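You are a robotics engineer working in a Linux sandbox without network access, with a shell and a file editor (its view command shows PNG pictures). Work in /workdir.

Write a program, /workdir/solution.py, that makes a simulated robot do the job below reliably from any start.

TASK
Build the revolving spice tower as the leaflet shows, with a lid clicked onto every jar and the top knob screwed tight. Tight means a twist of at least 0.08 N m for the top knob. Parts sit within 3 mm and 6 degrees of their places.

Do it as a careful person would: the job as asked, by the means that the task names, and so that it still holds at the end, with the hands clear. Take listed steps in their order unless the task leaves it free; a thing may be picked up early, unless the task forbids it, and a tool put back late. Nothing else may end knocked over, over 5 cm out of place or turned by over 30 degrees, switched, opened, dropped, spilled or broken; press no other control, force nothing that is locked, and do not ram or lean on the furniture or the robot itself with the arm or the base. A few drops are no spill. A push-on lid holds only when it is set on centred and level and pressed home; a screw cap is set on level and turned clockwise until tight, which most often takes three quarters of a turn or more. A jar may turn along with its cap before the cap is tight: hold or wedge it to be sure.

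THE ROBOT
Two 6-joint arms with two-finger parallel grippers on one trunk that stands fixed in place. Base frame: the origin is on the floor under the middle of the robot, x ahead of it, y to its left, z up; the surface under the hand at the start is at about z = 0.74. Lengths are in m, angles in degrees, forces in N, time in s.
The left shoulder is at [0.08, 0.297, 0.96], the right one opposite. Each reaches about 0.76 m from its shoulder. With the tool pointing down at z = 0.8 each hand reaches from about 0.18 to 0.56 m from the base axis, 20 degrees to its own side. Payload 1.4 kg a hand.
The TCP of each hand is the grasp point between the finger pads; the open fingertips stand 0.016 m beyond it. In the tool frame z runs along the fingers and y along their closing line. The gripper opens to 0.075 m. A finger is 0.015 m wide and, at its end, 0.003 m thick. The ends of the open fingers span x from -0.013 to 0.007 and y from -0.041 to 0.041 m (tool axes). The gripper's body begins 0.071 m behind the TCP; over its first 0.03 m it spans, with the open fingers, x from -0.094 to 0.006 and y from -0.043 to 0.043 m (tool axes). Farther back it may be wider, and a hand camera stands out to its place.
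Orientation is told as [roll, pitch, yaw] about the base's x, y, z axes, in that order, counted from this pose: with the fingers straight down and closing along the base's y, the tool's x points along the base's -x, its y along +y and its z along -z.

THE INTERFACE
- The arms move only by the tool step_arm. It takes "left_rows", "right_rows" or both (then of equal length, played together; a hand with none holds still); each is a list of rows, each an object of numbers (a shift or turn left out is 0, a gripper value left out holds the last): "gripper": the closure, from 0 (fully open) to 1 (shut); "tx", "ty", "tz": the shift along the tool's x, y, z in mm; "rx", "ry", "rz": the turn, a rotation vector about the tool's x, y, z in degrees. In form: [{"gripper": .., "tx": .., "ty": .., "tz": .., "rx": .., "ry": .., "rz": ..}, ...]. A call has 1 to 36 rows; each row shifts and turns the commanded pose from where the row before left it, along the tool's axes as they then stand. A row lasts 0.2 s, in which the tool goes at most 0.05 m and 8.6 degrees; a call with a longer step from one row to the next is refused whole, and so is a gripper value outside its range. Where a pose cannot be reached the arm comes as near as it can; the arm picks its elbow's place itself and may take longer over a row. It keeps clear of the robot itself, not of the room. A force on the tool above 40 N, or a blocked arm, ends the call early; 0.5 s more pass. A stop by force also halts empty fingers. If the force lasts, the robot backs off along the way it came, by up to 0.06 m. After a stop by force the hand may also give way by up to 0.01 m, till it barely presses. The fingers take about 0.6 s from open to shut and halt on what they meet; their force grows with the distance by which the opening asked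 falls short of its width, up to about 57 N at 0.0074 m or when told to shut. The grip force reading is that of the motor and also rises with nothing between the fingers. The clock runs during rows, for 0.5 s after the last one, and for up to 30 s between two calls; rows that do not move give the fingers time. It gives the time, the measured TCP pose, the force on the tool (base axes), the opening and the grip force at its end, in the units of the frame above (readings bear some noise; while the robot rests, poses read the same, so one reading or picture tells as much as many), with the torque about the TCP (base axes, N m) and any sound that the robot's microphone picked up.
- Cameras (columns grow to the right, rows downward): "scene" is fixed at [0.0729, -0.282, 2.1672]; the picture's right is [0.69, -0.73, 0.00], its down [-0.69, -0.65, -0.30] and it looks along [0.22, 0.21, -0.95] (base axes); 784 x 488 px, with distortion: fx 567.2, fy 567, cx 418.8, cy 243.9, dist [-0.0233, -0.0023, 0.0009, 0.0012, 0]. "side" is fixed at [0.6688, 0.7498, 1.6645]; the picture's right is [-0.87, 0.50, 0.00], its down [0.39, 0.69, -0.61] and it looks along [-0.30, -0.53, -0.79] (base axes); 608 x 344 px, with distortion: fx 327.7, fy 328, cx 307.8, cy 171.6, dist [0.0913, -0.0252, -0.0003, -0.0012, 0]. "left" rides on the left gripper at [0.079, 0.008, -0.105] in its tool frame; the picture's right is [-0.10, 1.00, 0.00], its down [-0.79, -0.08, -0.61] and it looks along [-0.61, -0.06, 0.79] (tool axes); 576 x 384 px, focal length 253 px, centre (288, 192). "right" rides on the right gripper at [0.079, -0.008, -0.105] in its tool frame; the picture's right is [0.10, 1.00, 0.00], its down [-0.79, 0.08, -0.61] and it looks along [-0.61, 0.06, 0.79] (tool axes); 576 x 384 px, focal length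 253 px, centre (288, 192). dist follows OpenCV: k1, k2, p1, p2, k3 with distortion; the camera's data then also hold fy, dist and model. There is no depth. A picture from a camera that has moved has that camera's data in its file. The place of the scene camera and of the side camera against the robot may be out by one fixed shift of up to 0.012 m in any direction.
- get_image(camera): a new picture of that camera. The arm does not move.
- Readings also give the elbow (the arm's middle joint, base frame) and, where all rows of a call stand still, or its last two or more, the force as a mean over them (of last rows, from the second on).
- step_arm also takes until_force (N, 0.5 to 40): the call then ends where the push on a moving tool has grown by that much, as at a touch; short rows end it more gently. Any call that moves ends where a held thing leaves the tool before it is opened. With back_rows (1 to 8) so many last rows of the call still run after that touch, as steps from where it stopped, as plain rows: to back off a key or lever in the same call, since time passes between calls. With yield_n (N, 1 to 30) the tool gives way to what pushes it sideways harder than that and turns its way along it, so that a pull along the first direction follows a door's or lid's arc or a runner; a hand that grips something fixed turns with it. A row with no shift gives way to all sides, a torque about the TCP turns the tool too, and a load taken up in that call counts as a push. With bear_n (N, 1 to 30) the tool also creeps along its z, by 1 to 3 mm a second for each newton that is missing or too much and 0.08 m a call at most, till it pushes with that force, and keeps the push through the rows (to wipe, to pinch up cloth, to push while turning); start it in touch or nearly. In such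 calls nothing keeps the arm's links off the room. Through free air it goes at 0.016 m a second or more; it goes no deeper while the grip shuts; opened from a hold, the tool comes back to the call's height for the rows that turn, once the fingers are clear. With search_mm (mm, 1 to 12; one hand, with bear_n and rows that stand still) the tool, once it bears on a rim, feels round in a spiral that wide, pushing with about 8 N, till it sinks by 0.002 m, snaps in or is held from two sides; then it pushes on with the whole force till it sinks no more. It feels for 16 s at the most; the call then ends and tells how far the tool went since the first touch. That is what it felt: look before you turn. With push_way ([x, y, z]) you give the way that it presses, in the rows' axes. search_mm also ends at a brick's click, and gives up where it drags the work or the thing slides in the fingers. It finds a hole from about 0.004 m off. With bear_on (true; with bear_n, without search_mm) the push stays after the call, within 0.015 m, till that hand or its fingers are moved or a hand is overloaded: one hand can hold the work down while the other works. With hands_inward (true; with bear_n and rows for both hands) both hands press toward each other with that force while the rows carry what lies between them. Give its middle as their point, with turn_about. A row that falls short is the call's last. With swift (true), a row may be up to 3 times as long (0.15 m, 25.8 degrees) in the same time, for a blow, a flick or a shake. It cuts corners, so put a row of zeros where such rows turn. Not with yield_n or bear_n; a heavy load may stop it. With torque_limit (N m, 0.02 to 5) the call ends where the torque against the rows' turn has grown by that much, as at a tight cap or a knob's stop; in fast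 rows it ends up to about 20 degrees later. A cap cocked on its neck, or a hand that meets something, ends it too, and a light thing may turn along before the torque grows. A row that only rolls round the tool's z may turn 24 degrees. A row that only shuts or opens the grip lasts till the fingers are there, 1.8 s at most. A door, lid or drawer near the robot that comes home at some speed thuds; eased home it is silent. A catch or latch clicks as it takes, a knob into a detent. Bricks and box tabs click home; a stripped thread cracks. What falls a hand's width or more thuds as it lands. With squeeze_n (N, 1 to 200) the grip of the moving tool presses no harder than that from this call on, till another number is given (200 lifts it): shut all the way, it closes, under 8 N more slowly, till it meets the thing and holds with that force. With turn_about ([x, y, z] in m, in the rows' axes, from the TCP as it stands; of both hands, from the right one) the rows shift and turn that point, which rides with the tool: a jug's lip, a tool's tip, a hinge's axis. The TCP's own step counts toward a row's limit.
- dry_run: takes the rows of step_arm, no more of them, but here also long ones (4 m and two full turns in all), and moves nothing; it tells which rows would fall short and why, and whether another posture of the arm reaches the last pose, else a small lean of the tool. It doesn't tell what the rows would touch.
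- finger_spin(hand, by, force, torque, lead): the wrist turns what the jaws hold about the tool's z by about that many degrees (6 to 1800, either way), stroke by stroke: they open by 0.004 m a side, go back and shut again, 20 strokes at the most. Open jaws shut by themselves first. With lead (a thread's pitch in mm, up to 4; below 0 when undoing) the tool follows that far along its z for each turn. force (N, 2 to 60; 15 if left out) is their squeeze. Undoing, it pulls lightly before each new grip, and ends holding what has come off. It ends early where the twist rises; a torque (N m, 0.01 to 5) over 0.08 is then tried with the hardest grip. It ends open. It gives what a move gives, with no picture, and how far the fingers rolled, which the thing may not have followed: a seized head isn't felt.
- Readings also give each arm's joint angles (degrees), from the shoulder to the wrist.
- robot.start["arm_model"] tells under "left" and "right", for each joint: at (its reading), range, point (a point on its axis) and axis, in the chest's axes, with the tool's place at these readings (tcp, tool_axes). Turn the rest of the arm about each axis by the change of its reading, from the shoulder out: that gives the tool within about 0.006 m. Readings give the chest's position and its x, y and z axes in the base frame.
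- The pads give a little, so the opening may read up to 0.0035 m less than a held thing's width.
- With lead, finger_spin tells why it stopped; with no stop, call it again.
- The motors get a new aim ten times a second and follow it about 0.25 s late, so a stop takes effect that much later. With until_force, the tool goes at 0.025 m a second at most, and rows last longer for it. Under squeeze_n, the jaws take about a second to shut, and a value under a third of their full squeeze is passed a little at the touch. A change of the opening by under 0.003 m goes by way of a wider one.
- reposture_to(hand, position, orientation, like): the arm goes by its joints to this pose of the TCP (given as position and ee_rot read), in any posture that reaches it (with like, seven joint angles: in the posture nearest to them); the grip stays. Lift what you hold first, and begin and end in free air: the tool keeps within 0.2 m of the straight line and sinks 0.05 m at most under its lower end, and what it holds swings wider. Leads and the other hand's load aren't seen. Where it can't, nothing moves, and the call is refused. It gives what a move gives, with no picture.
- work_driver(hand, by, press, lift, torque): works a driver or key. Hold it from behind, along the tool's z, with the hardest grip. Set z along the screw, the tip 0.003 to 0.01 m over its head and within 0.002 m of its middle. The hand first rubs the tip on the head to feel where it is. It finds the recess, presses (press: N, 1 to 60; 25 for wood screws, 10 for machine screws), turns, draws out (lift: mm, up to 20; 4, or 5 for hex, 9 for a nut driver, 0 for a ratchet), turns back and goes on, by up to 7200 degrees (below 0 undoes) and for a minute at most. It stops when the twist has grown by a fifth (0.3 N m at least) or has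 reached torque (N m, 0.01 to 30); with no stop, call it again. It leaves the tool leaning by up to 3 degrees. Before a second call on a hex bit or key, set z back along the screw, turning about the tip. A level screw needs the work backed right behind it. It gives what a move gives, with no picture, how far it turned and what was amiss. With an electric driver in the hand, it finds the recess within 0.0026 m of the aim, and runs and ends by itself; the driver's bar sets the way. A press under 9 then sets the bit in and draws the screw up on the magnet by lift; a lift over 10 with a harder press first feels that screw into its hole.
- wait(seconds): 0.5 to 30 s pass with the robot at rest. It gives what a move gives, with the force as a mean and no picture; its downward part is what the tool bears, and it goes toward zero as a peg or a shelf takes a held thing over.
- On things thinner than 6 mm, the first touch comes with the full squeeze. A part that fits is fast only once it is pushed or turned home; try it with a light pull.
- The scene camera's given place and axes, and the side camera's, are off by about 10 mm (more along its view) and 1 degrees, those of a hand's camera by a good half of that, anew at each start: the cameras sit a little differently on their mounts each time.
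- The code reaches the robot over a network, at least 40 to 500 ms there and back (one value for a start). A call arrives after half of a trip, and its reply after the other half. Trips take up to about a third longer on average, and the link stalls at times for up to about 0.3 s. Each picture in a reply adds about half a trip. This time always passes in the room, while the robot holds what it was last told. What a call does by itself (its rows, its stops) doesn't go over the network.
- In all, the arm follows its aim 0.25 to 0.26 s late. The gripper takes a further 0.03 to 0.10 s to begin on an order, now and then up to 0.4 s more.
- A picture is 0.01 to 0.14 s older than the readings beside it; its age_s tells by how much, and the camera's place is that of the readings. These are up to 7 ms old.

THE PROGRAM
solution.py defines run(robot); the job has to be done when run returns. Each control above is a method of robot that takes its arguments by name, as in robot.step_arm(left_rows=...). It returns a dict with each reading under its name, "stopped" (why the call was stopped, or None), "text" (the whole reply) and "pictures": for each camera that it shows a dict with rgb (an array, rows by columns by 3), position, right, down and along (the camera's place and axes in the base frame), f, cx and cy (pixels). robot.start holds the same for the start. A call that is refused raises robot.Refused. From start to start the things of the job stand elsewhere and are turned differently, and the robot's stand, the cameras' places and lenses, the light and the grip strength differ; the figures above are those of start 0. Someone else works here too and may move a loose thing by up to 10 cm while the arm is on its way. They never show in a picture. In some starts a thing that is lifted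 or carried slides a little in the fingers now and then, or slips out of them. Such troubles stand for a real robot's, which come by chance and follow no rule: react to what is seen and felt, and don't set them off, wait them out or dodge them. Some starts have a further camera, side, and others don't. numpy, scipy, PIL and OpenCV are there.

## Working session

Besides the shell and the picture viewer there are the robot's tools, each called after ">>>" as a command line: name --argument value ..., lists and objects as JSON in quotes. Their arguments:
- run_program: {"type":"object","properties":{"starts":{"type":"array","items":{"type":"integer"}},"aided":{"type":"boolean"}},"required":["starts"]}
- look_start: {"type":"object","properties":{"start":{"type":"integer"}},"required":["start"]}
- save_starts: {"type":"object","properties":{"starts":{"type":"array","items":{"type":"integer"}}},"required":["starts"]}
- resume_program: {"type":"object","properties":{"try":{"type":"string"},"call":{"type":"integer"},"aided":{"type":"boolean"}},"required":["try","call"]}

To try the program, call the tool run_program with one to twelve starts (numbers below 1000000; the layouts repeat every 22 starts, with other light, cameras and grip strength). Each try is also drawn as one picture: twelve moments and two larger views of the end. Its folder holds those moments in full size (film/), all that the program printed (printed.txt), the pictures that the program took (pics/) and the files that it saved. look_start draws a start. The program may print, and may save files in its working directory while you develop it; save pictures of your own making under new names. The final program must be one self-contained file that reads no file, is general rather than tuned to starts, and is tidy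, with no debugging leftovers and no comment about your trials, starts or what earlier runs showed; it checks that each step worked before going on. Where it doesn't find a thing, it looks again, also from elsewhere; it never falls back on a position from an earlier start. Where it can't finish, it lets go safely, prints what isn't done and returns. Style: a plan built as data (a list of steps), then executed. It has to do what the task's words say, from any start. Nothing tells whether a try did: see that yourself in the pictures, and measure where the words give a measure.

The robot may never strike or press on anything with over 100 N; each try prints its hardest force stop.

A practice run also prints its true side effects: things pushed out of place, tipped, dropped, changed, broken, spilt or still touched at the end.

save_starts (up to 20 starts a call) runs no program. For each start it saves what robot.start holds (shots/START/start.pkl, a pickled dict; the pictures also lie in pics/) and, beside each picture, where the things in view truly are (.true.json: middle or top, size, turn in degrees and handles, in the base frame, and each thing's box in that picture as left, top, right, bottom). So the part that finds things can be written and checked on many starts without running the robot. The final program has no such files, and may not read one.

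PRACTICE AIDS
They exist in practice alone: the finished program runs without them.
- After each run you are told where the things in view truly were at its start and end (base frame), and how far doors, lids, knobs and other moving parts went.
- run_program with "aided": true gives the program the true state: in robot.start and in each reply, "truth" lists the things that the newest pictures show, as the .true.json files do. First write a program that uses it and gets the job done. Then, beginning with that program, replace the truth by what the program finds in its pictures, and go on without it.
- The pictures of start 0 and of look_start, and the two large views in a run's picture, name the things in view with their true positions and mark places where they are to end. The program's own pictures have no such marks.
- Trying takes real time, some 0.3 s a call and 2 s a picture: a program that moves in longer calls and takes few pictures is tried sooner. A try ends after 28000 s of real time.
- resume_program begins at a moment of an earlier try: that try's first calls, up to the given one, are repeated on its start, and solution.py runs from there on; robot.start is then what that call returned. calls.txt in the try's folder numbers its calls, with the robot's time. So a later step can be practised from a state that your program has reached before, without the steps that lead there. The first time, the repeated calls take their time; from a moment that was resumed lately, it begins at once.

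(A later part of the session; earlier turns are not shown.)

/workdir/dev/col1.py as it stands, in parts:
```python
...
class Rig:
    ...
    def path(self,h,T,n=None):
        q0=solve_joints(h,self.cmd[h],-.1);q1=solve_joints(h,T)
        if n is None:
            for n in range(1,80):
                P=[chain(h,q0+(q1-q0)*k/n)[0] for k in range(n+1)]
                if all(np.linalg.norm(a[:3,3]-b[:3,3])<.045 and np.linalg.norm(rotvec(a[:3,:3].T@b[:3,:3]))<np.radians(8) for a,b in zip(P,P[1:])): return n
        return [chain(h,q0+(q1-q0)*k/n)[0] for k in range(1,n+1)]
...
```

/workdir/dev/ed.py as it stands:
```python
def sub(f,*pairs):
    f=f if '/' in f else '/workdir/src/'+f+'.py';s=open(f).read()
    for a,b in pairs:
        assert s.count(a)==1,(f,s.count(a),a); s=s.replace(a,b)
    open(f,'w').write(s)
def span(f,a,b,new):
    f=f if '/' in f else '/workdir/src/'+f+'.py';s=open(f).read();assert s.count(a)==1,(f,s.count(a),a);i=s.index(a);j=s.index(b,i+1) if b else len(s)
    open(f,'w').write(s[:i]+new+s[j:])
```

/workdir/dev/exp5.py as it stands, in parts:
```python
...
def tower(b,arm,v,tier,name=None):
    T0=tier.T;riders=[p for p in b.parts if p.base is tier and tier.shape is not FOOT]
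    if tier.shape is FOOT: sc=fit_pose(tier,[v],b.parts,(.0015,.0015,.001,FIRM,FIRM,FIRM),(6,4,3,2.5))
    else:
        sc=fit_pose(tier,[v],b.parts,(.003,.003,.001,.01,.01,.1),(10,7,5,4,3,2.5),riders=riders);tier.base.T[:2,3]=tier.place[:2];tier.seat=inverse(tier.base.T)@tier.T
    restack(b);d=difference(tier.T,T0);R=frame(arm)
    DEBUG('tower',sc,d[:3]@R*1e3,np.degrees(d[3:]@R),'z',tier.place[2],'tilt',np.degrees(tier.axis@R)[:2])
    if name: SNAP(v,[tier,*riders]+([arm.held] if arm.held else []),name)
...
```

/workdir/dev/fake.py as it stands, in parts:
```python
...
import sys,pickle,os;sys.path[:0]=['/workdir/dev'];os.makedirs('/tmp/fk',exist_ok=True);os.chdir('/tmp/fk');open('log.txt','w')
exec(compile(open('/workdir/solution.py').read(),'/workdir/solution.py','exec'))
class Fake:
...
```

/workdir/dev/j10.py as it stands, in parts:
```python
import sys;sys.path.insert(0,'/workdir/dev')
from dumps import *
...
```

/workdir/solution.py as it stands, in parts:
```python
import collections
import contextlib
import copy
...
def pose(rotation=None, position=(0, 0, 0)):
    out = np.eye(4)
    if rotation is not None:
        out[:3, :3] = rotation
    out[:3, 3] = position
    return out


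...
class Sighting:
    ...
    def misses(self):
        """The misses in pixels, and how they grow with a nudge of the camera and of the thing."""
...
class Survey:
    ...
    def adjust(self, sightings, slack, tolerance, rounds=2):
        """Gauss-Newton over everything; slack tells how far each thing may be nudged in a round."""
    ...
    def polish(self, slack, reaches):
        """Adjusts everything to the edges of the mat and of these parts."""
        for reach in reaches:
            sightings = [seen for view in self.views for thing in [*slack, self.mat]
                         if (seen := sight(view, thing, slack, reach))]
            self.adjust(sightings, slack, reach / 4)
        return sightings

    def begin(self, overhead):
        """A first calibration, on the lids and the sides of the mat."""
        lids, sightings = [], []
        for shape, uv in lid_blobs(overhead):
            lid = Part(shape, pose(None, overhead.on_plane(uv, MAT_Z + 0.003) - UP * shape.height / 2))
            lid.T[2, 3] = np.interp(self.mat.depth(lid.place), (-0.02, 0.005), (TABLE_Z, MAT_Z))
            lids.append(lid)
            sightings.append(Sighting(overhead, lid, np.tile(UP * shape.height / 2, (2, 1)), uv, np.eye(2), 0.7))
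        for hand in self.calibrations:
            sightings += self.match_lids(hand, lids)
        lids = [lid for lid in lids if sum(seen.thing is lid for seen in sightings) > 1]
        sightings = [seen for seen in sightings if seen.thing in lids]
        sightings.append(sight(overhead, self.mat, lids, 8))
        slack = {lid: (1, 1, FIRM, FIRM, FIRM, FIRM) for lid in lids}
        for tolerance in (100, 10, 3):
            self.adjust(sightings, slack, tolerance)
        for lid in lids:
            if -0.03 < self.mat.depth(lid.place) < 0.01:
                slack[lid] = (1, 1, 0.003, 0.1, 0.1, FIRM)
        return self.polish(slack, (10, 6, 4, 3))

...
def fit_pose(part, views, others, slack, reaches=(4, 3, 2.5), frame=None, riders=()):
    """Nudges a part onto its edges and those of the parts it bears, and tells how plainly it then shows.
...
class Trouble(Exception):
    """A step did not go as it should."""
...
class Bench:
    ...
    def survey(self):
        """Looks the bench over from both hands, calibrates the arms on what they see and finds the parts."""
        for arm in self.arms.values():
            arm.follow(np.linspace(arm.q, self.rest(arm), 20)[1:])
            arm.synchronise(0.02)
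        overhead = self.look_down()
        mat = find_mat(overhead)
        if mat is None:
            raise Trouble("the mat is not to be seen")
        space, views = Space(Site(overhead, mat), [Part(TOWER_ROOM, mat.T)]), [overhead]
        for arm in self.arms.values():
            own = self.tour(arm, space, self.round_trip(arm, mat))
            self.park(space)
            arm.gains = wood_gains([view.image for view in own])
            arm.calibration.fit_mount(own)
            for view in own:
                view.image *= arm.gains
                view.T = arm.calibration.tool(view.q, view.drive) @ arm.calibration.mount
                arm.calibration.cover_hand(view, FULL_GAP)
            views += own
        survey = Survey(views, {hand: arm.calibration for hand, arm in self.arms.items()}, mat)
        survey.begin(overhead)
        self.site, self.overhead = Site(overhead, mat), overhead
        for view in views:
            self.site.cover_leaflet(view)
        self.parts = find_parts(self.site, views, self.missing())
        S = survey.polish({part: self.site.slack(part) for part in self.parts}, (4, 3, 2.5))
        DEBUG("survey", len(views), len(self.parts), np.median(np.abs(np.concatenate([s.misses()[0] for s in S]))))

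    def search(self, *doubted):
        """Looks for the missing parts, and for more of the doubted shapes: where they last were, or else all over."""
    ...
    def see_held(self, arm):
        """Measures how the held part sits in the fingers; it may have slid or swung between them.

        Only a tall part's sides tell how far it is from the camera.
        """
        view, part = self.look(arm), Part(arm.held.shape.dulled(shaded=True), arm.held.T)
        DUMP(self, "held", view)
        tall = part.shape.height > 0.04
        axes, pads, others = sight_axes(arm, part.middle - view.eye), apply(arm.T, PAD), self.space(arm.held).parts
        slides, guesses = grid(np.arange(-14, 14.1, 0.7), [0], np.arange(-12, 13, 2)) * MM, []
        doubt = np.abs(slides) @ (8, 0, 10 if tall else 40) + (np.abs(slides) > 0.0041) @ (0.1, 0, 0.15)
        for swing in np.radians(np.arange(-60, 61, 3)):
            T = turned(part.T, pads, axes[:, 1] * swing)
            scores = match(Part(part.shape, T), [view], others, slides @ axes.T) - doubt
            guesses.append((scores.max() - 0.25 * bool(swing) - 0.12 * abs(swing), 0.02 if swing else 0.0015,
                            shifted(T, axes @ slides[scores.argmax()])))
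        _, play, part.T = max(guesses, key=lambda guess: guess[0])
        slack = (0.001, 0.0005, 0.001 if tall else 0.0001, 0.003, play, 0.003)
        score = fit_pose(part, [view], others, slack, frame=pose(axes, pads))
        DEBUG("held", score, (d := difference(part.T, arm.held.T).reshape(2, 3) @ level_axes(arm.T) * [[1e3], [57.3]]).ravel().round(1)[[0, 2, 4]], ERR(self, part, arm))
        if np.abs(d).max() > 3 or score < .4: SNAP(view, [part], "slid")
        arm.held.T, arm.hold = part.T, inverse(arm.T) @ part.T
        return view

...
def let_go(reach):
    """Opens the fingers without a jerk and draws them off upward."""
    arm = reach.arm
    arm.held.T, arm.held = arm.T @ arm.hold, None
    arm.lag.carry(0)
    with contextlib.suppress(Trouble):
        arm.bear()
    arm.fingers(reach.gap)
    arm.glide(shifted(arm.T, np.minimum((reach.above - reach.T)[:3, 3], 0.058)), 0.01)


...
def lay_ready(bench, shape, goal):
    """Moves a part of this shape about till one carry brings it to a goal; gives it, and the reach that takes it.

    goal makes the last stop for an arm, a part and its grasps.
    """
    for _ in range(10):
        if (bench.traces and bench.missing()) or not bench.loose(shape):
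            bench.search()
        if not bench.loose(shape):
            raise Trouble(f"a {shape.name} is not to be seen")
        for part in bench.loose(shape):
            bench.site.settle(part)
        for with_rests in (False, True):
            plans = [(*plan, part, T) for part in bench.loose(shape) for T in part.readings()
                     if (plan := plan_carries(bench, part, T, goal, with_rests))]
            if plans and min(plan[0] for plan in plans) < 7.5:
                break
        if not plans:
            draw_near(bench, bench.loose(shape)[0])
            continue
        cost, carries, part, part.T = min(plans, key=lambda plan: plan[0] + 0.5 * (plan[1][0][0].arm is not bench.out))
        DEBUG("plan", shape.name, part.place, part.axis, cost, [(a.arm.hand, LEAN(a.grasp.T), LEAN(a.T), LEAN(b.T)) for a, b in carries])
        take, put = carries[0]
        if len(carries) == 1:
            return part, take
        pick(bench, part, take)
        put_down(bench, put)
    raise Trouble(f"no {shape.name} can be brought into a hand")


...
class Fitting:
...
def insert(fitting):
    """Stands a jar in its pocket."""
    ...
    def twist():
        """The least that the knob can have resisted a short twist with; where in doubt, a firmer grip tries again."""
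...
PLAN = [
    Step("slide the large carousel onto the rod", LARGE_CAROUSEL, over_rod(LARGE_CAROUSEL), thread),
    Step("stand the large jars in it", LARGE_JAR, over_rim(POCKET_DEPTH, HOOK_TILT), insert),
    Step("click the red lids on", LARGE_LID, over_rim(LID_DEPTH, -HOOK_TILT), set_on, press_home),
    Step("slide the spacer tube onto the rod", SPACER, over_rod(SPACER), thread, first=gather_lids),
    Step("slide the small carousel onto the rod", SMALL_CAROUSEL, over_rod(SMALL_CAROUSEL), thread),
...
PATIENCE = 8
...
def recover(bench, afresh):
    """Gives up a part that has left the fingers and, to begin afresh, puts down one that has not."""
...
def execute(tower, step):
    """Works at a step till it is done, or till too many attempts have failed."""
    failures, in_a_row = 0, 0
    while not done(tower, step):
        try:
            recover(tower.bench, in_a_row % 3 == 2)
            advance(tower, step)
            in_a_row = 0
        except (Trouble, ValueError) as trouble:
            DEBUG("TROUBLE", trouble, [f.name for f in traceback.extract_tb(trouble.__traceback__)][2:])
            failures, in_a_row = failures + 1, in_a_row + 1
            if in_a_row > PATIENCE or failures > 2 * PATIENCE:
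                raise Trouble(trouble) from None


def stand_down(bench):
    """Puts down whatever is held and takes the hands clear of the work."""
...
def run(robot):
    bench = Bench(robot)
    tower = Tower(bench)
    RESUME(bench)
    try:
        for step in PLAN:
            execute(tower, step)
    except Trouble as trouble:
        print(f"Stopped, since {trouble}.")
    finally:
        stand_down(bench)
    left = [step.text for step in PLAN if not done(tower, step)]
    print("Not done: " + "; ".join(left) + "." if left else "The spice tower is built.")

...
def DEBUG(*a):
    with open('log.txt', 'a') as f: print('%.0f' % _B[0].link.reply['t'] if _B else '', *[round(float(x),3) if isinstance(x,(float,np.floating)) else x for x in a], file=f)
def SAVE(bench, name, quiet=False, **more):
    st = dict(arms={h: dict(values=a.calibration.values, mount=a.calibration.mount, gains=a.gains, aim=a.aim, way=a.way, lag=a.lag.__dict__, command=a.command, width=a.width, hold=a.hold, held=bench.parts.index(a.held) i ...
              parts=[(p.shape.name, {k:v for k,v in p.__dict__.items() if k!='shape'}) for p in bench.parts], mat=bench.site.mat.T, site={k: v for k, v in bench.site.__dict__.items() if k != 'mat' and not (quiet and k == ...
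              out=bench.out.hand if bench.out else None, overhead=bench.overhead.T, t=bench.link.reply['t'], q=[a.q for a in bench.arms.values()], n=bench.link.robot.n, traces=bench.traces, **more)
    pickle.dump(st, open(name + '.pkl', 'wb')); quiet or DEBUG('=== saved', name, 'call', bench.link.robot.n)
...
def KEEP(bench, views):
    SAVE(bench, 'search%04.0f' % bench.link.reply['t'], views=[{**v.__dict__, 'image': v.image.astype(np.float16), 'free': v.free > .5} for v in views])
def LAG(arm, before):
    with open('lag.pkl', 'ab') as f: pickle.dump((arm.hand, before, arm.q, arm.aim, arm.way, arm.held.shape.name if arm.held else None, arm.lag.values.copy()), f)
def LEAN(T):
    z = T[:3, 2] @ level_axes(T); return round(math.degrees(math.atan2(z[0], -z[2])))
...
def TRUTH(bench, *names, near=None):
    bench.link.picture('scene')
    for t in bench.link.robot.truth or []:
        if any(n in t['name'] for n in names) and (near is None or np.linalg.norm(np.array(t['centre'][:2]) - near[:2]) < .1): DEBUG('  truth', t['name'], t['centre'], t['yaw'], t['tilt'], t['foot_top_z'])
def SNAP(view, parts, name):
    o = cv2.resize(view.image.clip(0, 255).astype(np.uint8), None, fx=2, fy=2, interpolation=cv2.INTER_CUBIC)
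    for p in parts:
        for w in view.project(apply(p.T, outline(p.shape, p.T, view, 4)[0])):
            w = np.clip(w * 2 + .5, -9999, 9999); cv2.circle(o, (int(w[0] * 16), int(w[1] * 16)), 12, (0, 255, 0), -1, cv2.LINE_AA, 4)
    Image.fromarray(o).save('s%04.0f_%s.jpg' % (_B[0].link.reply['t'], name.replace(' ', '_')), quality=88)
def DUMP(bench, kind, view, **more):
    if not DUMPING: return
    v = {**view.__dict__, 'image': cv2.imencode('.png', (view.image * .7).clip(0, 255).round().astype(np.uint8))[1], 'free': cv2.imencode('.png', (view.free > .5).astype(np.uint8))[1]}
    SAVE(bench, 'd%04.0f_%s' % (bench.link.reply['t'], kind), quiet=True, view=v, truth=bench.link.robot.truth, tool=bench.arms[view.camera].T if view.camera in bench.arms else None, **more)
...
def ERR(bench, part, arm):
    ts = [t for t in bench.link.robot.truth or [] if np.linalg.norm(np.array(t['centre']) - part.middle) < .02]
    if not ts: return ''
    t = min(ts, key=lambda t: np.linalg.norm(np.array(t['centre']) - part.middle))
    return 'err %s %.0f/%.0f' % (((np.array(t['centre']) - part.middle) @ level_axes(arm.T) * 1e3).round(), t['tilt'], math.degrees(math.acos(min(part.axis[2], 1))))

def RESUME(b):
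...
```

```bash
cd /workdir; cat src/calibration.py src/space.py; sed -n '75,$p' src/grasps.py
```

```text
# ---------------------------------------------------------------- where a hand truly is

STIFFNESS = np.array([80.0, 80, 80, 10, 10, 10])
LINK_MASS = np.array([1.2, 0.85, 0.45, 1.0]) * np.array(
    [[1, 1, 1, 1], [1, 1, 1, 1], [0, 1, 1, 1], [0, 0, 1, 1], [0, 0, 0, 1], [0, 0, 0, 1]])
FULL_GAP, PAD = 0.075, np.array([0, 0, 0.009])

# Edges of the open left gripper that its camera sees: both ends, in mm along the tool's axes.
FINGER_EDGES = MM * np.array([
    (5.7, -39.6, 15.9, 5.5, -38.5, 15.9), (5.6, -44.5, -7.9, 5.7, -40.6, 13.6),
    (5.6, -62.4, -52.0, 5.8, -47.2, -16.3), (5.6, -62.8, -59.2, 5.5, -62.9, -55.1),
    (-41.0, -62.1, -61.3, 3.2, -62.2, -61.3), (-8.9, -37.3, 12.4, -43.4, -39.4, -24.8),
    (2.5, -38.0, 17.1, -4.7, -37.6, 16.0), (5.5, 38.5, 16.0, 5.8, 39.6, 15.9),
    (5.6, 40.7, 13.4, 5.6, 44.4, -6.9), (5.7, 46.5, -14.6, 5.6, 59.8, -46.0),
    (4.2, 62.0, -50.9, 3.8, 62.3, -65.4), (-0.6, 63.0, -68.1, -38.5, 63.1, -68.0),
    (-42.8, 39.3, -24.5, -8.4, 37.3, 12.7), (-3.6, 37.6, 16.3, 2.7, 37.9, 17.0),
    (6.2, 7.5, -63.1, 6.2, 20.7, -63.1), (1.7, 2.2, -68.0, 1.9, 2.0, -64.1),
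    (-1.5, -20.4, -69.5, -1.4, -4.1, -69.6)]).reshape(-1, 2, 3)
FINGER_CORNERS = MM * np.array([(6, 0, 17), (6, 4, 17), (-8, 0, 14), (-8, 4, 14), (6, 26, -52),
                                (6, 26, -70), (6, 0, -70), (-90, 0, -70), (-90, 26, -70)])
PALM_CORNERS = MM * np.array([(7, 63, -62), (7, -63, -62), (7, 63, -130), (7, -63, -130)])


def gravity(hand, q):
    """The torque of the arm's own weight on each joint."""
    tool, points, axes = chain(hand, q)
    centres = np.vstack([(points[1:4] + points[2:5]) / 2, points[4] + tool[:3, :3] @ (0.015, 0, 0.05)])
    levers = LINK_MASS @ centres - LINK_MASS.sum(1)[:, None] * points
    return 9.81 * (levers[:, 0] * axes[:, 1] - levers[:, 1] * axes[:, 0])


class Calibration:
    """How an arm differs from its readings: joint zeros, sag, play, the shoulder's seat, the tool's length.

    The seat is told from where it would make the tool's place read true in the middle of the arm's range.
    """

    USUAL = np.r_[np.radians([0, .2, 0, 0, 0, 0, 0, .055, .015, .2, .82, .32, .17, .04, .02, .1, .08, .12]),
                  -.0008, 0, .0015, 0, -.016, 0, .0006, 0, -.0012]
    SPREAD = np.r_[np.radians([.5, .35, .3, 3, 1.5, 3, .01, .02, .02, .07, .12, .2, .05, .03, .03, .05, .05, .08]),
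                   .0015, .0015, .0015, .003, .006, .0001, .0005, .0005, .001]

    def __init__(self, hand, mount):
        self.hand, self.mount = hand, mount
        self.values = self.USUAL.copy()
        self.middle = tool_pose((0.4, 0.3 * SIDE[hand], 0.97), 0, 0)
        self.seat = functools.lru_cache(64)(self.seat)

    def seat(self, *values):
        values, q = np.array(values), joint_angles(self.hand, self.middle)
        turn, place = rot(values[21:24]), apply(chain(self.hand, q + self.bend(q, 0.0, values))[0], values[24:])
        return pose(turn, values[18:21] + self.middle[:3, 3] - turn @ place)

    def bend(self, q, drive, values):
        torque = gravity(self.hand, q) - drive
        return values[:6] + values[6:12] * torque + values[12:18] * np.tanh(torque / 0.3)

    def tool(self, q, drive=0.0, values=None):
        """The true tool pose at the motor angles q, where the motors pull with drive beyond the arm's weight."""
        values = self.values if values is None else values
        bent = q + self.bend(q, drive, values)
        return self.seat(*values) @ chain(self.hand, bent)[0] @ pose(None, values[24:])

    def joints(self, T, margin=0.0):
        """The motor angles that put the true tool at T, or None."""
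        bent = solve_joints(self.hand, inverse(self.seat(*self.values)) @ T @ pose(None, -self.values[24:]), -0.1)
        if bent is None:
            return None
        q = bent - self.bend(bent - self.values[:6], 0.0, self.values)
        return q if min(spare(q).min(), spare(bent).min()) > margin else None

    def fit_mount(self, views):
        """Places the camera on the hand by the outline of the open fingers."""
        view = copy.copy(views[0])
        view.image = 100 * np.log(np.mean([v.image for v in views], 0) + 15)
        view.T = self.mount
        ends = FINGER_EDGES * (1, SIDE[self.hand], 1)
        counts = np.clip(np.linalg.norm(view.project(ends[:, 1]) - view.project(ends[:, 0]), axis=1) / 5, 2, 10)
        points = np.vstack([np.linspace(a, b, int(n)) for (a, b), n in zip(ends, counts)])
        tangents = np.repeat(unit(ends[:, 1] - ends[:, 0]) * SIDE[self.hand], counts.astype(int), 0)
        normals = view.normals(points, tangents)[1]
        grey, shift = view.image @ GREY, np.zeros(3)
        for step, count, width in ((0.002, 14, 5), (0.0007, 4, 2.5)):
            shifts = shift + grid(*[np.arange(-count, count + 1) * step] * 3)
            uv = view.project(points - shifts[:, None])
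            rise = sample(grey, uv + width * normals) - sample(grey, uv - width * normals)
            shift = shifts[rise.clip(-30, 40).mean(1).argmax()]
        view.T = shifted(self.mount, shift)
        view.image = np.mean([v.image for v in views], 0)
        prior = 1 / np.array([0.01] * 3 + [0.008] * 3) ** 2
        for reach in (7, 7, 5, 5, 4, 3, 3, 3):
            uv, normals = view.normals(points, tangents)
            offset, contrast = find_edges(view, uv, normals, np.full(len(uv), RIM), -GREY, reach)
            weight = view.shows(uv) * (contrast > 8) / (1 + (4 * offset / reach) ** 2) / 0.3 ** 2
            slope = view.slopes(points, normals)
            J = -np.c_[slope, np.cross(points - view.eye, slope)]
            view.T = nudged(view.T, np.linalg.solve(J.T * weight @ J + np.diag(prior),
                                                    J.T * weight @ offset - prior * difference(view.T, self.mount)))
        self.mount = view.T

    def cover_hand(self, view, gap):
        tool = view.T @ inverse(self.mount)
        for side in (-1, 1):
            view.cover(apply(tool, (FINGER_CORNERS + (0, gap / 2, 0)) * (1, side, 1)))
        view.cover(apply(tool, PALM_CORNERS))

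# ---------------------------------------------------------------- keeping clear

JOINT_MARGIN = math.radians(3)
CHEST_CORNER, SHOULDER_RADIUS, SHOULDER_TOP = np.array([0.171, 0.435, 0.863]), 0.068, 1.025


def finger_balls():
    """Balls (x, y, z, radius) that fill a finger whose inner face is at y = 0."""
    balls = []
    for z in (14.5, 11, 7, 3, -2, -7, -13, -20, -28, -37, -47, -58):
        radius = np.interp(z, (-52, -16, -8, 14), (25, 10, 7, 3)) / 2
        back = np.interp(z, (-70, 12, 16), (-88, -9, -5))
        xs = np.linspace(back + radius, 6 - radius, int((6 - back) / max(1.3 * radius, 4)) + 1)
        balls += [(x, radius, z, radius) for x in xs]
    return np.array(balls) * MM


FINGER_BALLS = finger_balls()
PALM_BALLS = MM * np.vstack([grid(np.linspace(-87, -1, 10), np.linspace(-36, 36, 9), [-71], [7]),
                             grid([-74, -44, -14], [-25, 0, 25], [-92], [20]), grid([-44], [0], [-125, -166], [42])])
CAMERA_BALLS = MM * np.vstack([grid([89], [-4, 8, 20], [-121], [11.5]), grid([70], [0, 16], [-107], [17]),
                               np.linspace((50, 6, -107, 18), (0, 0, -110, 12), 4)])


def part_balls(shape):
    """Points on a part's outside, as balls without size."""
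    rings = [(x, y, outer, z) for x, y, outer, _, bottom, top in shape.tubes
             for z in np.linspace(bottom, top, 2 + int((top - bottom) / 0.015))]
    return np.array([(x + r * math.cos(a), y + r * math.sin(a), z, 0) for x, y, r, z in rings
                     for a in np.linspace(0, 2 * np.pi, 8 + int(r / 0.003), endpoint=False)])


def moved_balls(T, balls):
    return np.hstack([apply(T, balls[:, :3]), balls[:, 3:]])


def hand_balls(hand, gap):
    finger = FINGER_BALLS + (0, gap / 2, 0, 0)
    return np.vstack([finger, finger * (1, -1, 1, 1), PALM_BALLS, CAMERA_BALLS * (1, SIDE[hand], 1, 1)])


def laden_balls(arm):
    """The balls of a hand as it is, with what it holds."""
    balls = hand_balls(arm.hand, arm.gap)
    return np.vstack([balls, moved_balls(arm.hold, part_balls(arm.held.shape))]) if arm.held else balls


def room_from_chest(hand, q, balls):
    """How far the hand is from where the robot itself would halt it."""
    x, y, z = apply(chain(hand, q)[0], balls[:, :3]).T
    box = np.array([x, np.abs(y), z]) - CHEST_CORNER[:, None]
    column = np.array([np.hypot(x - 0.065, np.abs(y) - 0.3) - SHOULDER_RADIUS, z - SHOULDER_TOP])
    return min((np.linalg.norm(np.maximum(beyond, 0), axis=0) - balls[:, 3]).min() for beyond in (box, column))


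def distance_to(part, points):
    local = apply(inverse(part.T), points)[:, None]
    x, y, outer, inner, bottom, top = part.shape.tubes.T
    radial = np.hypot(local[..., 0] - x, local[..., 1] - y)
    aside = np.maximum(radial - outer, np.where(inner > 0, inner, -1) - radial)
    above = np.maximum(local[..., 2] - top, bottom - local[..., 2])
    return (np.hypot(np.maximum(aside, 0), np.maximum(above, 0)) + np.minimum(np.maximum(aside, above), 0)).min(1)


class Space:
    """The room that the table, the leaflet and these parts leave to an arm."""

    def __init__(self, site, parts):
        self.site, self.parts = site, list(parts)
        self.middles = np.array([part.middle for part in self.parts]).reshape(-1, 3)
        self.sizes = np.array([math.hypot(part.shape.radius, part.shape.height / 2) for part in self.parts])

    def headroom(self, balls):
        """The least distance from the balls to the table and the mat."""
        points = balls[:, :3]
        distances = [np.where(inside > 0, points[:, 2] - level, np.hypot(inside, np.maximum(points[:, 2] - level, 0)))
                     for inside, level in ((self.site.behind_front(points), TABLE_Z), (self.site.mat.depth(points), MAT_Z))]
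        return (np.minimum(*distances) - balls[:, 3]).min()

    def room(self, balls, enough=0.04):
        """The least distance from the balls to the leaflet and the parts."""
        points, radii = balls[:, :3], balls[:, 3]
        x, y, z = apply(inverse(self.site.leaflet), points).T
        back, height = LEAFLET_PROFILE[1]
        distances = [np.max([(z * back - x * height) / math.hypot(back, height), -x, np.abs(y) - LEAFLET_HALF, z - height], 0)]
        low, high = (points - radii[:, None]).min(0), (points + radii[:, None]).max(0)
        near = np.linalg.norm(self.middles - self.middles.clip(low, high), axis=1) < self.sizes + enough
        distances += [distance_to(self.parts[k], points) for k in np.nonzero(near)[0]]
        return min(enough, (np.min(distances, 0) - radii).min())

    def body(self, arm, q, balls):
        """The hand's balls and those of the forearm, where they are at these joint angles."""
        values = arm.calibration.values
        joints = apply(arm.calibration.seat(*values), chain(arm.hand, q + values[:6])[1])
        forearm = np.hstack([np.linspace(joints[2], joints[3], 6), np.full((6, 1), 0.042)])
        return np.vstack([moved_balls(arm.calibration.tool(q), balls), forearm])

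    def clearance(self, arm, q, balls):
        body = self.body(arm, q, balls)
        return min(self.room(body), self.headroom(body), room_from_chest(arm.hand, q, balls) + 0.005)

    def route(self, arm, goal, balls, margin=0.025):
        """Joint angles through which the arm gets to the goal without touching anything."""
        ends = [arm.q, goal]
        nodes = ends + [q for end in ends for q in retreats(arm.hand, end) if self.clearance(arm, q, balls) > margin]
        room = [min(margin, self.clearance(arm, q, balls) - 0.003) for q in ends] + [margin] * len(nodes)
        lengths = np.array([[np.linalg.norm((a - b) * (5, 4, 4, 2.5, 2, 1)) + 0.5 for a in nodes] for b in nodes])
        clear = set()
        while True:
            previous = dijkstra(lengths, indices=0, return_predecessors=True)[1]
            if previous[1] < 0:
                raise Trouble(f"there is no free way for the {arm.hand} arm")
            way = [1]
            while way[0]:
                way.insert(0, previous[way[0]])
            for i, j in (leg for leg in zip(way, way[1:]) if leg not in clear):
                shares = np.linspace(0, 1, 3 + int(lengths[i, j] / 0.2))[1:-1]
                needed = np.minimum(margin, np.minimum(room[i] + 0.02 * shares * lengths[i, j],
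                                                       room[j] + 0.02 * (1 - shares) * lengths[i, j]))
                if any(self.clearance(arm, nodes[i] + share * (nodes[j] - nodes[i]), balls) < need
                       for share, need in zip(shares, needed)):
                    lengths[i, j] = lengths[j, i] = 0
                    break
                clear.add((i, j))
            else:
                return [nodes[k] for k in way[1:]]


def retreats(hand, q):
    """Joint angles with the tool raised, or drawn toward the shoulder, from where it is at q."""
    T = chain(hand, q)[0]
    inward = unit((shoulder(hand) - T[:3, 3]) * (1, 1, 0))
    poses = (shifted(T, UP * up + inward * back) for up in (0.02, 0.05, 0.1, 0.16, 0.24) for back in (-0.05, 0, 0.06, 0.14))
    raised = [q - np.radians([turn, lift, 0, 0, 0, 0]) for lift, turn in ((12, 0), (25, 0), (25, 20), (25, -20), (45, 0))]
    return [q for q in [*(joint_angles(hand, T) for T in poses), *raised] if spare(q).min() > JOINT_MARGIN]
class Reach:
    """How an arm gets to a part's place: the tool's poses, from T there to the one above, and the opening."""

    def __init__(self, stop, grasp, spin, gap):
        self.arm, self.grasp, self.gap = stop.arm, grasp, gap
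        self.place = stop.place @ spin
        self.poses = stop.tool_poses(spin, grasp.T)
        self.T, self.above = self.poses[0], self.poses[-1]


class Stop:
    """A pose in which a part is taken up or put down, and how easily an arm gets there.

    costs has a row for each grasp and a column for each spin of it about the part's axis. way lists the
    part's poses from there on out, each as a shift and a change in the part's own frame.
    """

    def __init__(self, arm, space, place, options, way, extra=0.0):
        self.arm, self.space, self.place, self.grasps, self.way, self.gaps = arm, space, place, options, way, {}
        poses = self.tool_poses(SPINS, np.array([grasp.T for grasp in options])[:, None])
        askew, gripping = np.abs(poses[0, ..., 2, 1]), options[0].width > 0
        self.raking = arm.held and not gripping
        self.costs = strain(arm, poses).max(0) + 12 * askew ** 2 + extra
        self.costs[(askew > 0.5) & gripping] = np.inf

    def tool_poses(self, spin, grasp):
        return np.array([shifted(self.place, shift) @ spin @ change @ grasp for shift, change in self.way])

    def room(self, poses, gap):
        balls, room = laden_balls(self.arm) if self.raking else hand_balls(self.arm.hand, gap), 0.012
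        for start, end in zip(poses, poses[1:]):
            twist = difference(end, start)
            for share in np.linspace(0, 1, 2 + int(np.linalg.norm(twist[:3]) / 0.025)):
                q = self.arm.calibration.joints(nudged(start, share * twist))
                if q is None or self.space.headroom(body := self.space.body(self.arm, q, balls)) < 0.0005:
                    return 0
                room = min(self.space.room(body, room), 0.0012 + room_from_chest(self.arm.hand, q, balls) / 3)
                if room < 0.0018:
                    return 0
        return room

    def confirm(self, row):
        """Checks a grasp's easiest spins for room till one stays the easiest; tells if nothing changed."""
        before, grasp, costs = len(self.gaps), self.grasps[row], self.costs[row]
        while np.isfinite(costs.min()) and (row, column := costs.argmin()) not in self.gaps:
            poses, choices = self.tool_poses(SPINS[column], grasp.T), [(np.inf, 0)]
            for play, cost in ((0.01, 0.4), (0.018, 0)):
                gap = min(grasp.width + play, FULL_GAP)
                if not (room := self.room(poses, gap)):
                    break
                choices.append((cost + 2 * ramp(room, 0.012, 0) ** 2, gap))
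            cost, self.gaps[row, column] = min(choices)
            costs[column] += cost
        return len(self.gaps) == before

    def reach(self, row=0):
        self.confirm(row)
        column = self.costs[row].argmin()
        if np.isinf(self.costs[row, column]):
            return None
        return Reach(self, self.grasps[row], SPINS[column], self.gaps[row, column])


def straight_up(shape):
    return [(0, np.eye(4)), (UP * (0.03 + shape.height / 2), np.eye(4))]


def easiest(stops):
    """The reach that costs least at any of these stops, or None."""
    while stops:
        stop = min(stops, key=lambda stop: stop.costs.min())
        if stop.confirm(row := stop.costs.min(1).argmin()):
            return stop.reach(row)
    return None


def cheapest_carries(stops):
    """The cost and the (take, put) reaches that bring a part from the first place to the last, or None.

    stops has a row for each place and a column for each arm; the part may rest at the places between.
    """
    options = stops[0][0].grasps
    fees = np.tile([1.2 + grasp.cost / 2 for grasp in options], len(stops[0]))
    while True:
        links = np.array([np.concatenate([stop.costs.min(1) for stop in row]) for row in stops]) + fees
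        graph = np.zeros((sum(links.shape),) * 2)
        graph[:len(stops), len(stops):] = np.where(np.isinf(links), 0, links)
        costs, onward = dijkstra(graph, directed=False, indices=len(stops) - 1, return_predecessors=True)
        if np.isinf(costs[0]):
            return None
        visits, place = [], 0
        while (hold := onward[place]) >= 0:
            arm, row = divmod(hold - len(stops), len(options))
            visits += [(stops[place][arm], row), (stops[place := onward[hold]][arm], row)]
        if all([stop.confirm(row) for stop, row in visits]):
            reaches = [stop.reach(row) for stop, row in visits]
            return costs[0], list(zip(reaches[::2], reaches[1::2]))


def viewpoint(arm, space, target, turn=0.0, height=0.23):
    """Joint angles from which the hand's camera looks down at a place as steeply as it can, or None."""
    balls = hand_balls(arm.hand, FULL_GAP)
    for lean in np.radians(np.arange(-5, 61, 5)):
        for share in (1, 0.5, 0):
            T = tool_pose((0, 0, target[2] + height), bearing(arm.hand, target) + share * turn, lean)
            camera = T @ arm.calibration.mount
            ray = camera[:3, :3] @ (0, -0.4, 1)
            T = shifted(T, target - camera[:3, 3] - ray * (target[2] - camera[2, 3]) / ray[2])
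            q = arm.calibration.joints(T, 2 * JOINT_MARGIN)
            if q is not None and q[2] > math.radians(42) and space.clearance(arm, q, balls) > 0.025:
                return q
    return None
```

```bash
cd /workdir; sed -n 1,45p runs/027_start172/log.txt | cut -c1-200; grep -n "" runs/027_start172/calls.txt | sed -n 40,52p | cut -c1-250; ls runs/027_start172 | head -20
```

```text
77 survey 17 21 0.287
77 === saved p01 call 41
77 plan large carousel [0.53 0.12 0.75] [-0. -0.  1.] 2.751 [('right', 40, 40, 40)]
106 hover large carousel 0.852 [ 1.9 -1.4  0.4]
108 descend [[-0.7, 0.7, 0.6]]
110 grip 49.0 51.4
110 EXTRA {'stopped in row 7 (right hand)': 'the held thing left the tool; the commanded pose is now the measured one'}
112 TEXT [] [42.05 50.4  75.63 11.23 87.48 -2.49]
113 TROUBLE the right arm was stopped: stopped in row 7 (right hand): the held thing left the tool; the commanded pose is now the measured one ['fetch', 'pick', 'glide', 'fly', 'follow', 'play']
113 FORGET large carousel [0.53 0.13 0.8 ]
113 === saved p01_ call 49
144 === saved search0144 call 62
144 search 4 [('large carousel', [0.527, 0.122, 0.749], [-0.0, 0.0, 1.0])] []
144 plan large carousel [0.53 0.12 0.75] [-0.  0.  1.] 2.925 [('left', 40, 40, 40)]
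152 hover large carousel 0.822 [-0.4 -2.5 -0. ]
154 descend [[-0.5, 0.1, 0.7]]
156 grip 48.8 51.4
158 held 0.646 [ 0.1  1.  -0.1] 
163 held 0.666 [-0.2  0.   0. ] 
163 rod 0.888 [-0.  -0.5 -0.1  0. ]
169 descend [[-0.7, 2.1, 0.7], [0.2, 1.3, 1.5]]
178 stud [-1.3 -0.4  2.7] [-0.4 -0.1 -3.8] [ 0.8  0.8 -9.3]
191 slid 3 [ 0.5 -0.2  0.3]
199 tower 0.753 [-1.1  0.9 -0.3 -0.7]
199 placed large carousel 0.755 True
199 === saved p02 call 87
199 plan large jar [0.47 0.39 0.74] [-0.  0.  1.] 2.752 [('left', 40, 40, 40)]
206 hover large jar 0.864 [-0.4  1.8 -0.1]
209 descend [[-0.1, -0.6, -0.3]]
210 grip 42.5 44.0
213 held 0.728 [-1.9  2.3 -0. ] 
217 held 0.585 [ 0.2 -0.2 -0. ] 
217 tower 0.777 [ 0.1 -1.2  1.  -0.3]
222 descend [[0.6, 0.7, 1.9]]
226 hook 0.8 [6.6 0.7 7.7] [-1.4  1.3  1.2] -> [-1.3  1.  -4.5]
228 down [0.3 1.3 0.1]
232 tower 0.768 [-0.1  0.7 -0.4  0. ]
232 placed large jar 0.761 True
232 === saved p03 call 105
232 plan large jar [0.35 0.3  0.75] [-0. -0.  1.] 3.891 [('left', 36, 36, 36)]
232 revolve left 88.609 88.609 30
240 tower 0.697 [ 0.9  0.7  0.1 -0.8]
250 swept [-0.3 11.2 -0.2]
254 tower 0.728 [ -2.    0.9  -0.1 -10.6]
254 plan large jar [0.35 0.3  0.75] [-0. -0.  1.] 2.952 [('left', 36, 36, 36)]
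40:40 75.7 s step_arm
41:41 76.7 s reposture_to
42:42 101.7 s step_arm
43:43 104.4 s step_arm
44:44 105.7 s step_arm
45:45 105.9 s get_image
46:46 108.3 s step_arm
47:47 109.9 s step_arm
48:48 112.4 s step_arm
49:49 113.3 s reposture_to
50:50 114.2 s step_arm
51:51 122.2 s step_arm
52:52 124.9 s step_arm
calls.txt
d0106_loose.pkl
d0152_loose.pkl
d0158_held.pkl
d0163_held.pkl
d0163_tower.pkl
d0199_tower.pkl
d0206_loose.pkl
d0213_held.pkl
d0217_held.pkl
d0217_tower.pkl
d0232_tower.pkl
d0240_tower.pkl
d0254_tower.pkl
d0262_loose.pkl
d0269_held.pkl
d0274_held.pkl
d0274_tower.pkl
d0288_tower.pkl
d0296_tower.pkl
```

```bash
cd /workdir; cat > /tmp/e.py <<'EOF'
import sys;sys.path.insert(0,'/workdir/dev')
from ed import *
sub('survey',('            self.adjust(sightings, slack, reach / 4)\n        return sightings\n','            self.adjust(sightings, slack, reach / 4)\n'),
 ('        return self.polish(slack','        self.polish(slack'))
sub('bench',('        S = survey.polish','        survey.polish'),(', np.median(np.abs(np.concatenate([s.misses()[0] for s in S]))))',')'))
sub('kin',('import collections\n','''"""Builds the revolving spice tower.

The arms first look the bench over, calibrate themselves on what they see and find the parts. Then the steps of
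PLAN, at the end of this file, are executed in their order. Each part is looked at before it is gripped, while it
is held and after it is let go; a lid counts as on once it has clicked, and the knob once it resists a twist.
"""

import collections
'''))
sub('job',('''    except Trouble as trouble:
        print(f"Stopped, since {trouble}.")
    finally:
        stand_down(bench)
''','''    except Exception as error:
        DEBUG(traceback.format_exc())
        print(f"Stopped: {error}.")
    stand_down(bench)
'''),
('''            if in_a_row > PATIENCE or failures > 2 * PATIENCE:
                raise Trouble(trouble) from None
''','''            if in_a_row > PATIENCE or failures > 2 * PATIENCE:
                raise
'''),
('        with contextlib.suppress(Trouble):\n            recover(bench, True)','        with contextlib.suppress(Trouble, ValueError):\n            recover(bench, True)'))
EOF
python3 /tmp/e.py
cat > dev/tidy.py <<'EOF'
# builds the final file: the sources without their debugging lines
import ast,sys,re
src=''.join(open(f'/workdir/src/{n}.py').read() for n in 'kin shapes vision calibration survey finder arm space grasps bench tower handling job'.split())
DBG={'DEBUG','SNAP','SAVE','KEEP','DUMP','LAG','TRUTH','RESUME'}
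def debug(n):
    if isinstance(n,ast.Expr) and isinstance(n.value,ast.Call):
        f=n.value.func
        return getattr(f,'id',None) in DBG or (isinstance(f,ast.Attribute) and getattr(f.value,'id',None)=='log')
    if isinstance(n,ast.Assign): return getattr(n.targets[0],'id',None)=='log'
    return isinstance(n,ast.If) and not n.orelse and all(map(debug,n.body))
drop={k for n in ast.walk(ast.parse(src)) if debug(n) for k in range(n.lineno,n.end_lineno+1)}
out=''.join(l for k,l in enumerate(src.splitlines(True),1) if k not in drop)
for a,b in [('        score = fit_pose(part, [view], others, slack, frame=pose(axes, pads))','        fit_pose(part, [view], others, slack, frame=pose(axes, pads))'),
            ('cost, carries, part, part.T = min(','_, carries, part, part.T = min(')]:
    assert out.count(a)==1,a; out=out.replace(a,b)
tree=ast.parse(out)
assert not re.search(r'\b(DEBUG|SNAP|SAVE|KEEP|DUMP|LAG|TRUTH|RESUME|ERR|LEAN|traceback|pickle|truth|open\()\b',out)
for f in ast.walk(tree):
    if isinstance(f,ast.FunctionDef):
        names=[n for n in ast.walk(f) if isinstance(n,ast.Name)]
        loads={n.id for n in names if isinstance(n.ctx,ast.Load)}
        for u in ({n.id for n in names}|{a.arg for a in f.args.args})-loads-{'_','self'}: print('unused in',f.name,u)
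for n in set(re.findall(r'(?:def|class) (\w+)',out))|set(re.findall(r'\b[A-Z][A-Z_]{2,}\b',out))|set(re.findall(r'self\.(\w+)',out)):
    if len(re.findall(r'\b'+n+r'\b',out))<2 and n not in('run',) and 'cv2.'+n not in out: print('unused',n)
print('long lines',[k for k,l in enumerate(out.splitlines(),1) if len(l)>120]); print(len(out.splitlines()),'lines')
open(sys.argv[1] if sys.argv[1:] else '/workdir/solution.py','w').write(out)
EOF
python3 dev/tidy.py /tmp/tidy.py; awk 'length>120{print FILENAME": "length": "$0}' /tmp/tidy.py | cut -c14-200
```

```text
unused in in_sight view
long lines [154, 640, 875, 917, 1081, 1433, 1441, 1489, 1490, 1497, 1828, 1868, 1934, 1970, 2008, 2251, 2253, 2281, 2425, 2477]
2569 lines
 121:     return np.stack([-s * azimuth, lift, elbow, pitch - lift - elbow, np.pi / 2 + s * np.arcsin(np.clip(z_aside, -1, 1)),
 128:             near = np.linalg.norm(np.cross(rays, other.middle - view.eye), axis=1) < other.shape.radius + other.shape.height / 2
 124:         corners = apply(self.leaflet, [(x, y * LEAFLET_HALF, z) for x, z in LEAFLET_PROFILE for y in np.linspace(-1, 1, 9)])
 122:             part.T = pose(upright(part.T @ over)[:3, :3], (*part.middle[:2], MAT_Z if depth > -0.003 else TABLE_Z)) @ over
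 121:     """The poses that a part may be in after all: as it was also made out, or end for end if it lies or was disturbed."""
 124:                      for inside, level in ((self.site.behind_front(points), TABLE_Z), (self.site.mat.depth(points), MAT_Z))]
 127:         distances = [np.max([(z * back - x * height) / math.hypot(back, height), -x, np.abs(y) - LEAFLET_HALF, z - height], 0)]
 124:     poses = (shifted(T, UP * up + inward * back) for up in (0.02, 0.05, 0.1, 0.16, 0.24) for back in (-0.05, 0, 0.06, 0.14))
 122:     raised = [q - np.radians([turn, lift, 0, 0, 0, 0]) for lift, turn in ((12, 0), (25, 0), (25, 20), (25, -20), (45, 0))]
 123: HAND_CORNERS = MM * np.array([(89, 0, -121, 11), (-94, 43, -64, 0), (-94, -43, -64, 0), (6, 43, -64, 0), (6, -43, -64, 0)])
 122:             score = fit_pose(guess, [view], others, (0.002, 0.002, FIRM, FIRM, FIRM, FIRM), frame=pose(axes, guess.place))
 125:         liking = np.minimum(room, 0.07) + 0.01 * (spots[:, 2] == MAT_Z) - 0.03 * np.hypot(spots[:, 0] - 0.4, spots[:, 1] / 2)
 122:         return [seat for seat in seats if all(np.abs(seat - part.seat)[:3, 3].max() > 0.01 for part in self.built(shape))]
 130:         slack = (0.003, 0.003, 0.001, 0.003, 0.003, 0.1 if turning else FIRM) if broad else (FIRM, 0.003, 0.001, FIRM, FIRM, FIRM)
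 128:         return Stop(arm, self.bench.space(tier, *self.riders), tier.T, tips, [(0, T) for T in (back, *turns, turns[-1] @ back)],
 122:     shoulders = [apply(arm.calibration.seat(*arm.calibration.values), shoulder(hand)) for hand, arm in bench.arms.items()]
 123:         far = [lid for lid in bench.loose(SMALL_LID) if np.linalg.norm((lid.place - shoulders)[:, :2], axis=1).min() > FAR]
 126:         if np.linalg.norm(difference(present_grasp(self.arm)[0].T, self.reach.grasp.T) * (1, 1, 1, 0.06, 0.06, 0.06)) > 0.006:
 124:         stops.append(Stop(arm, bench.space(knob, tower.foot), place, options, way, 0.6 * (arm is not bench.out) - 4 * half))
 125:     return [(0, np.eye(4)), (UP * depth, pose(rot_y(-tilt), (HOOK_AHEAD, 0, 0))), (UP * (depth + 0.035), pose(rot_y(-tilt)))]
```

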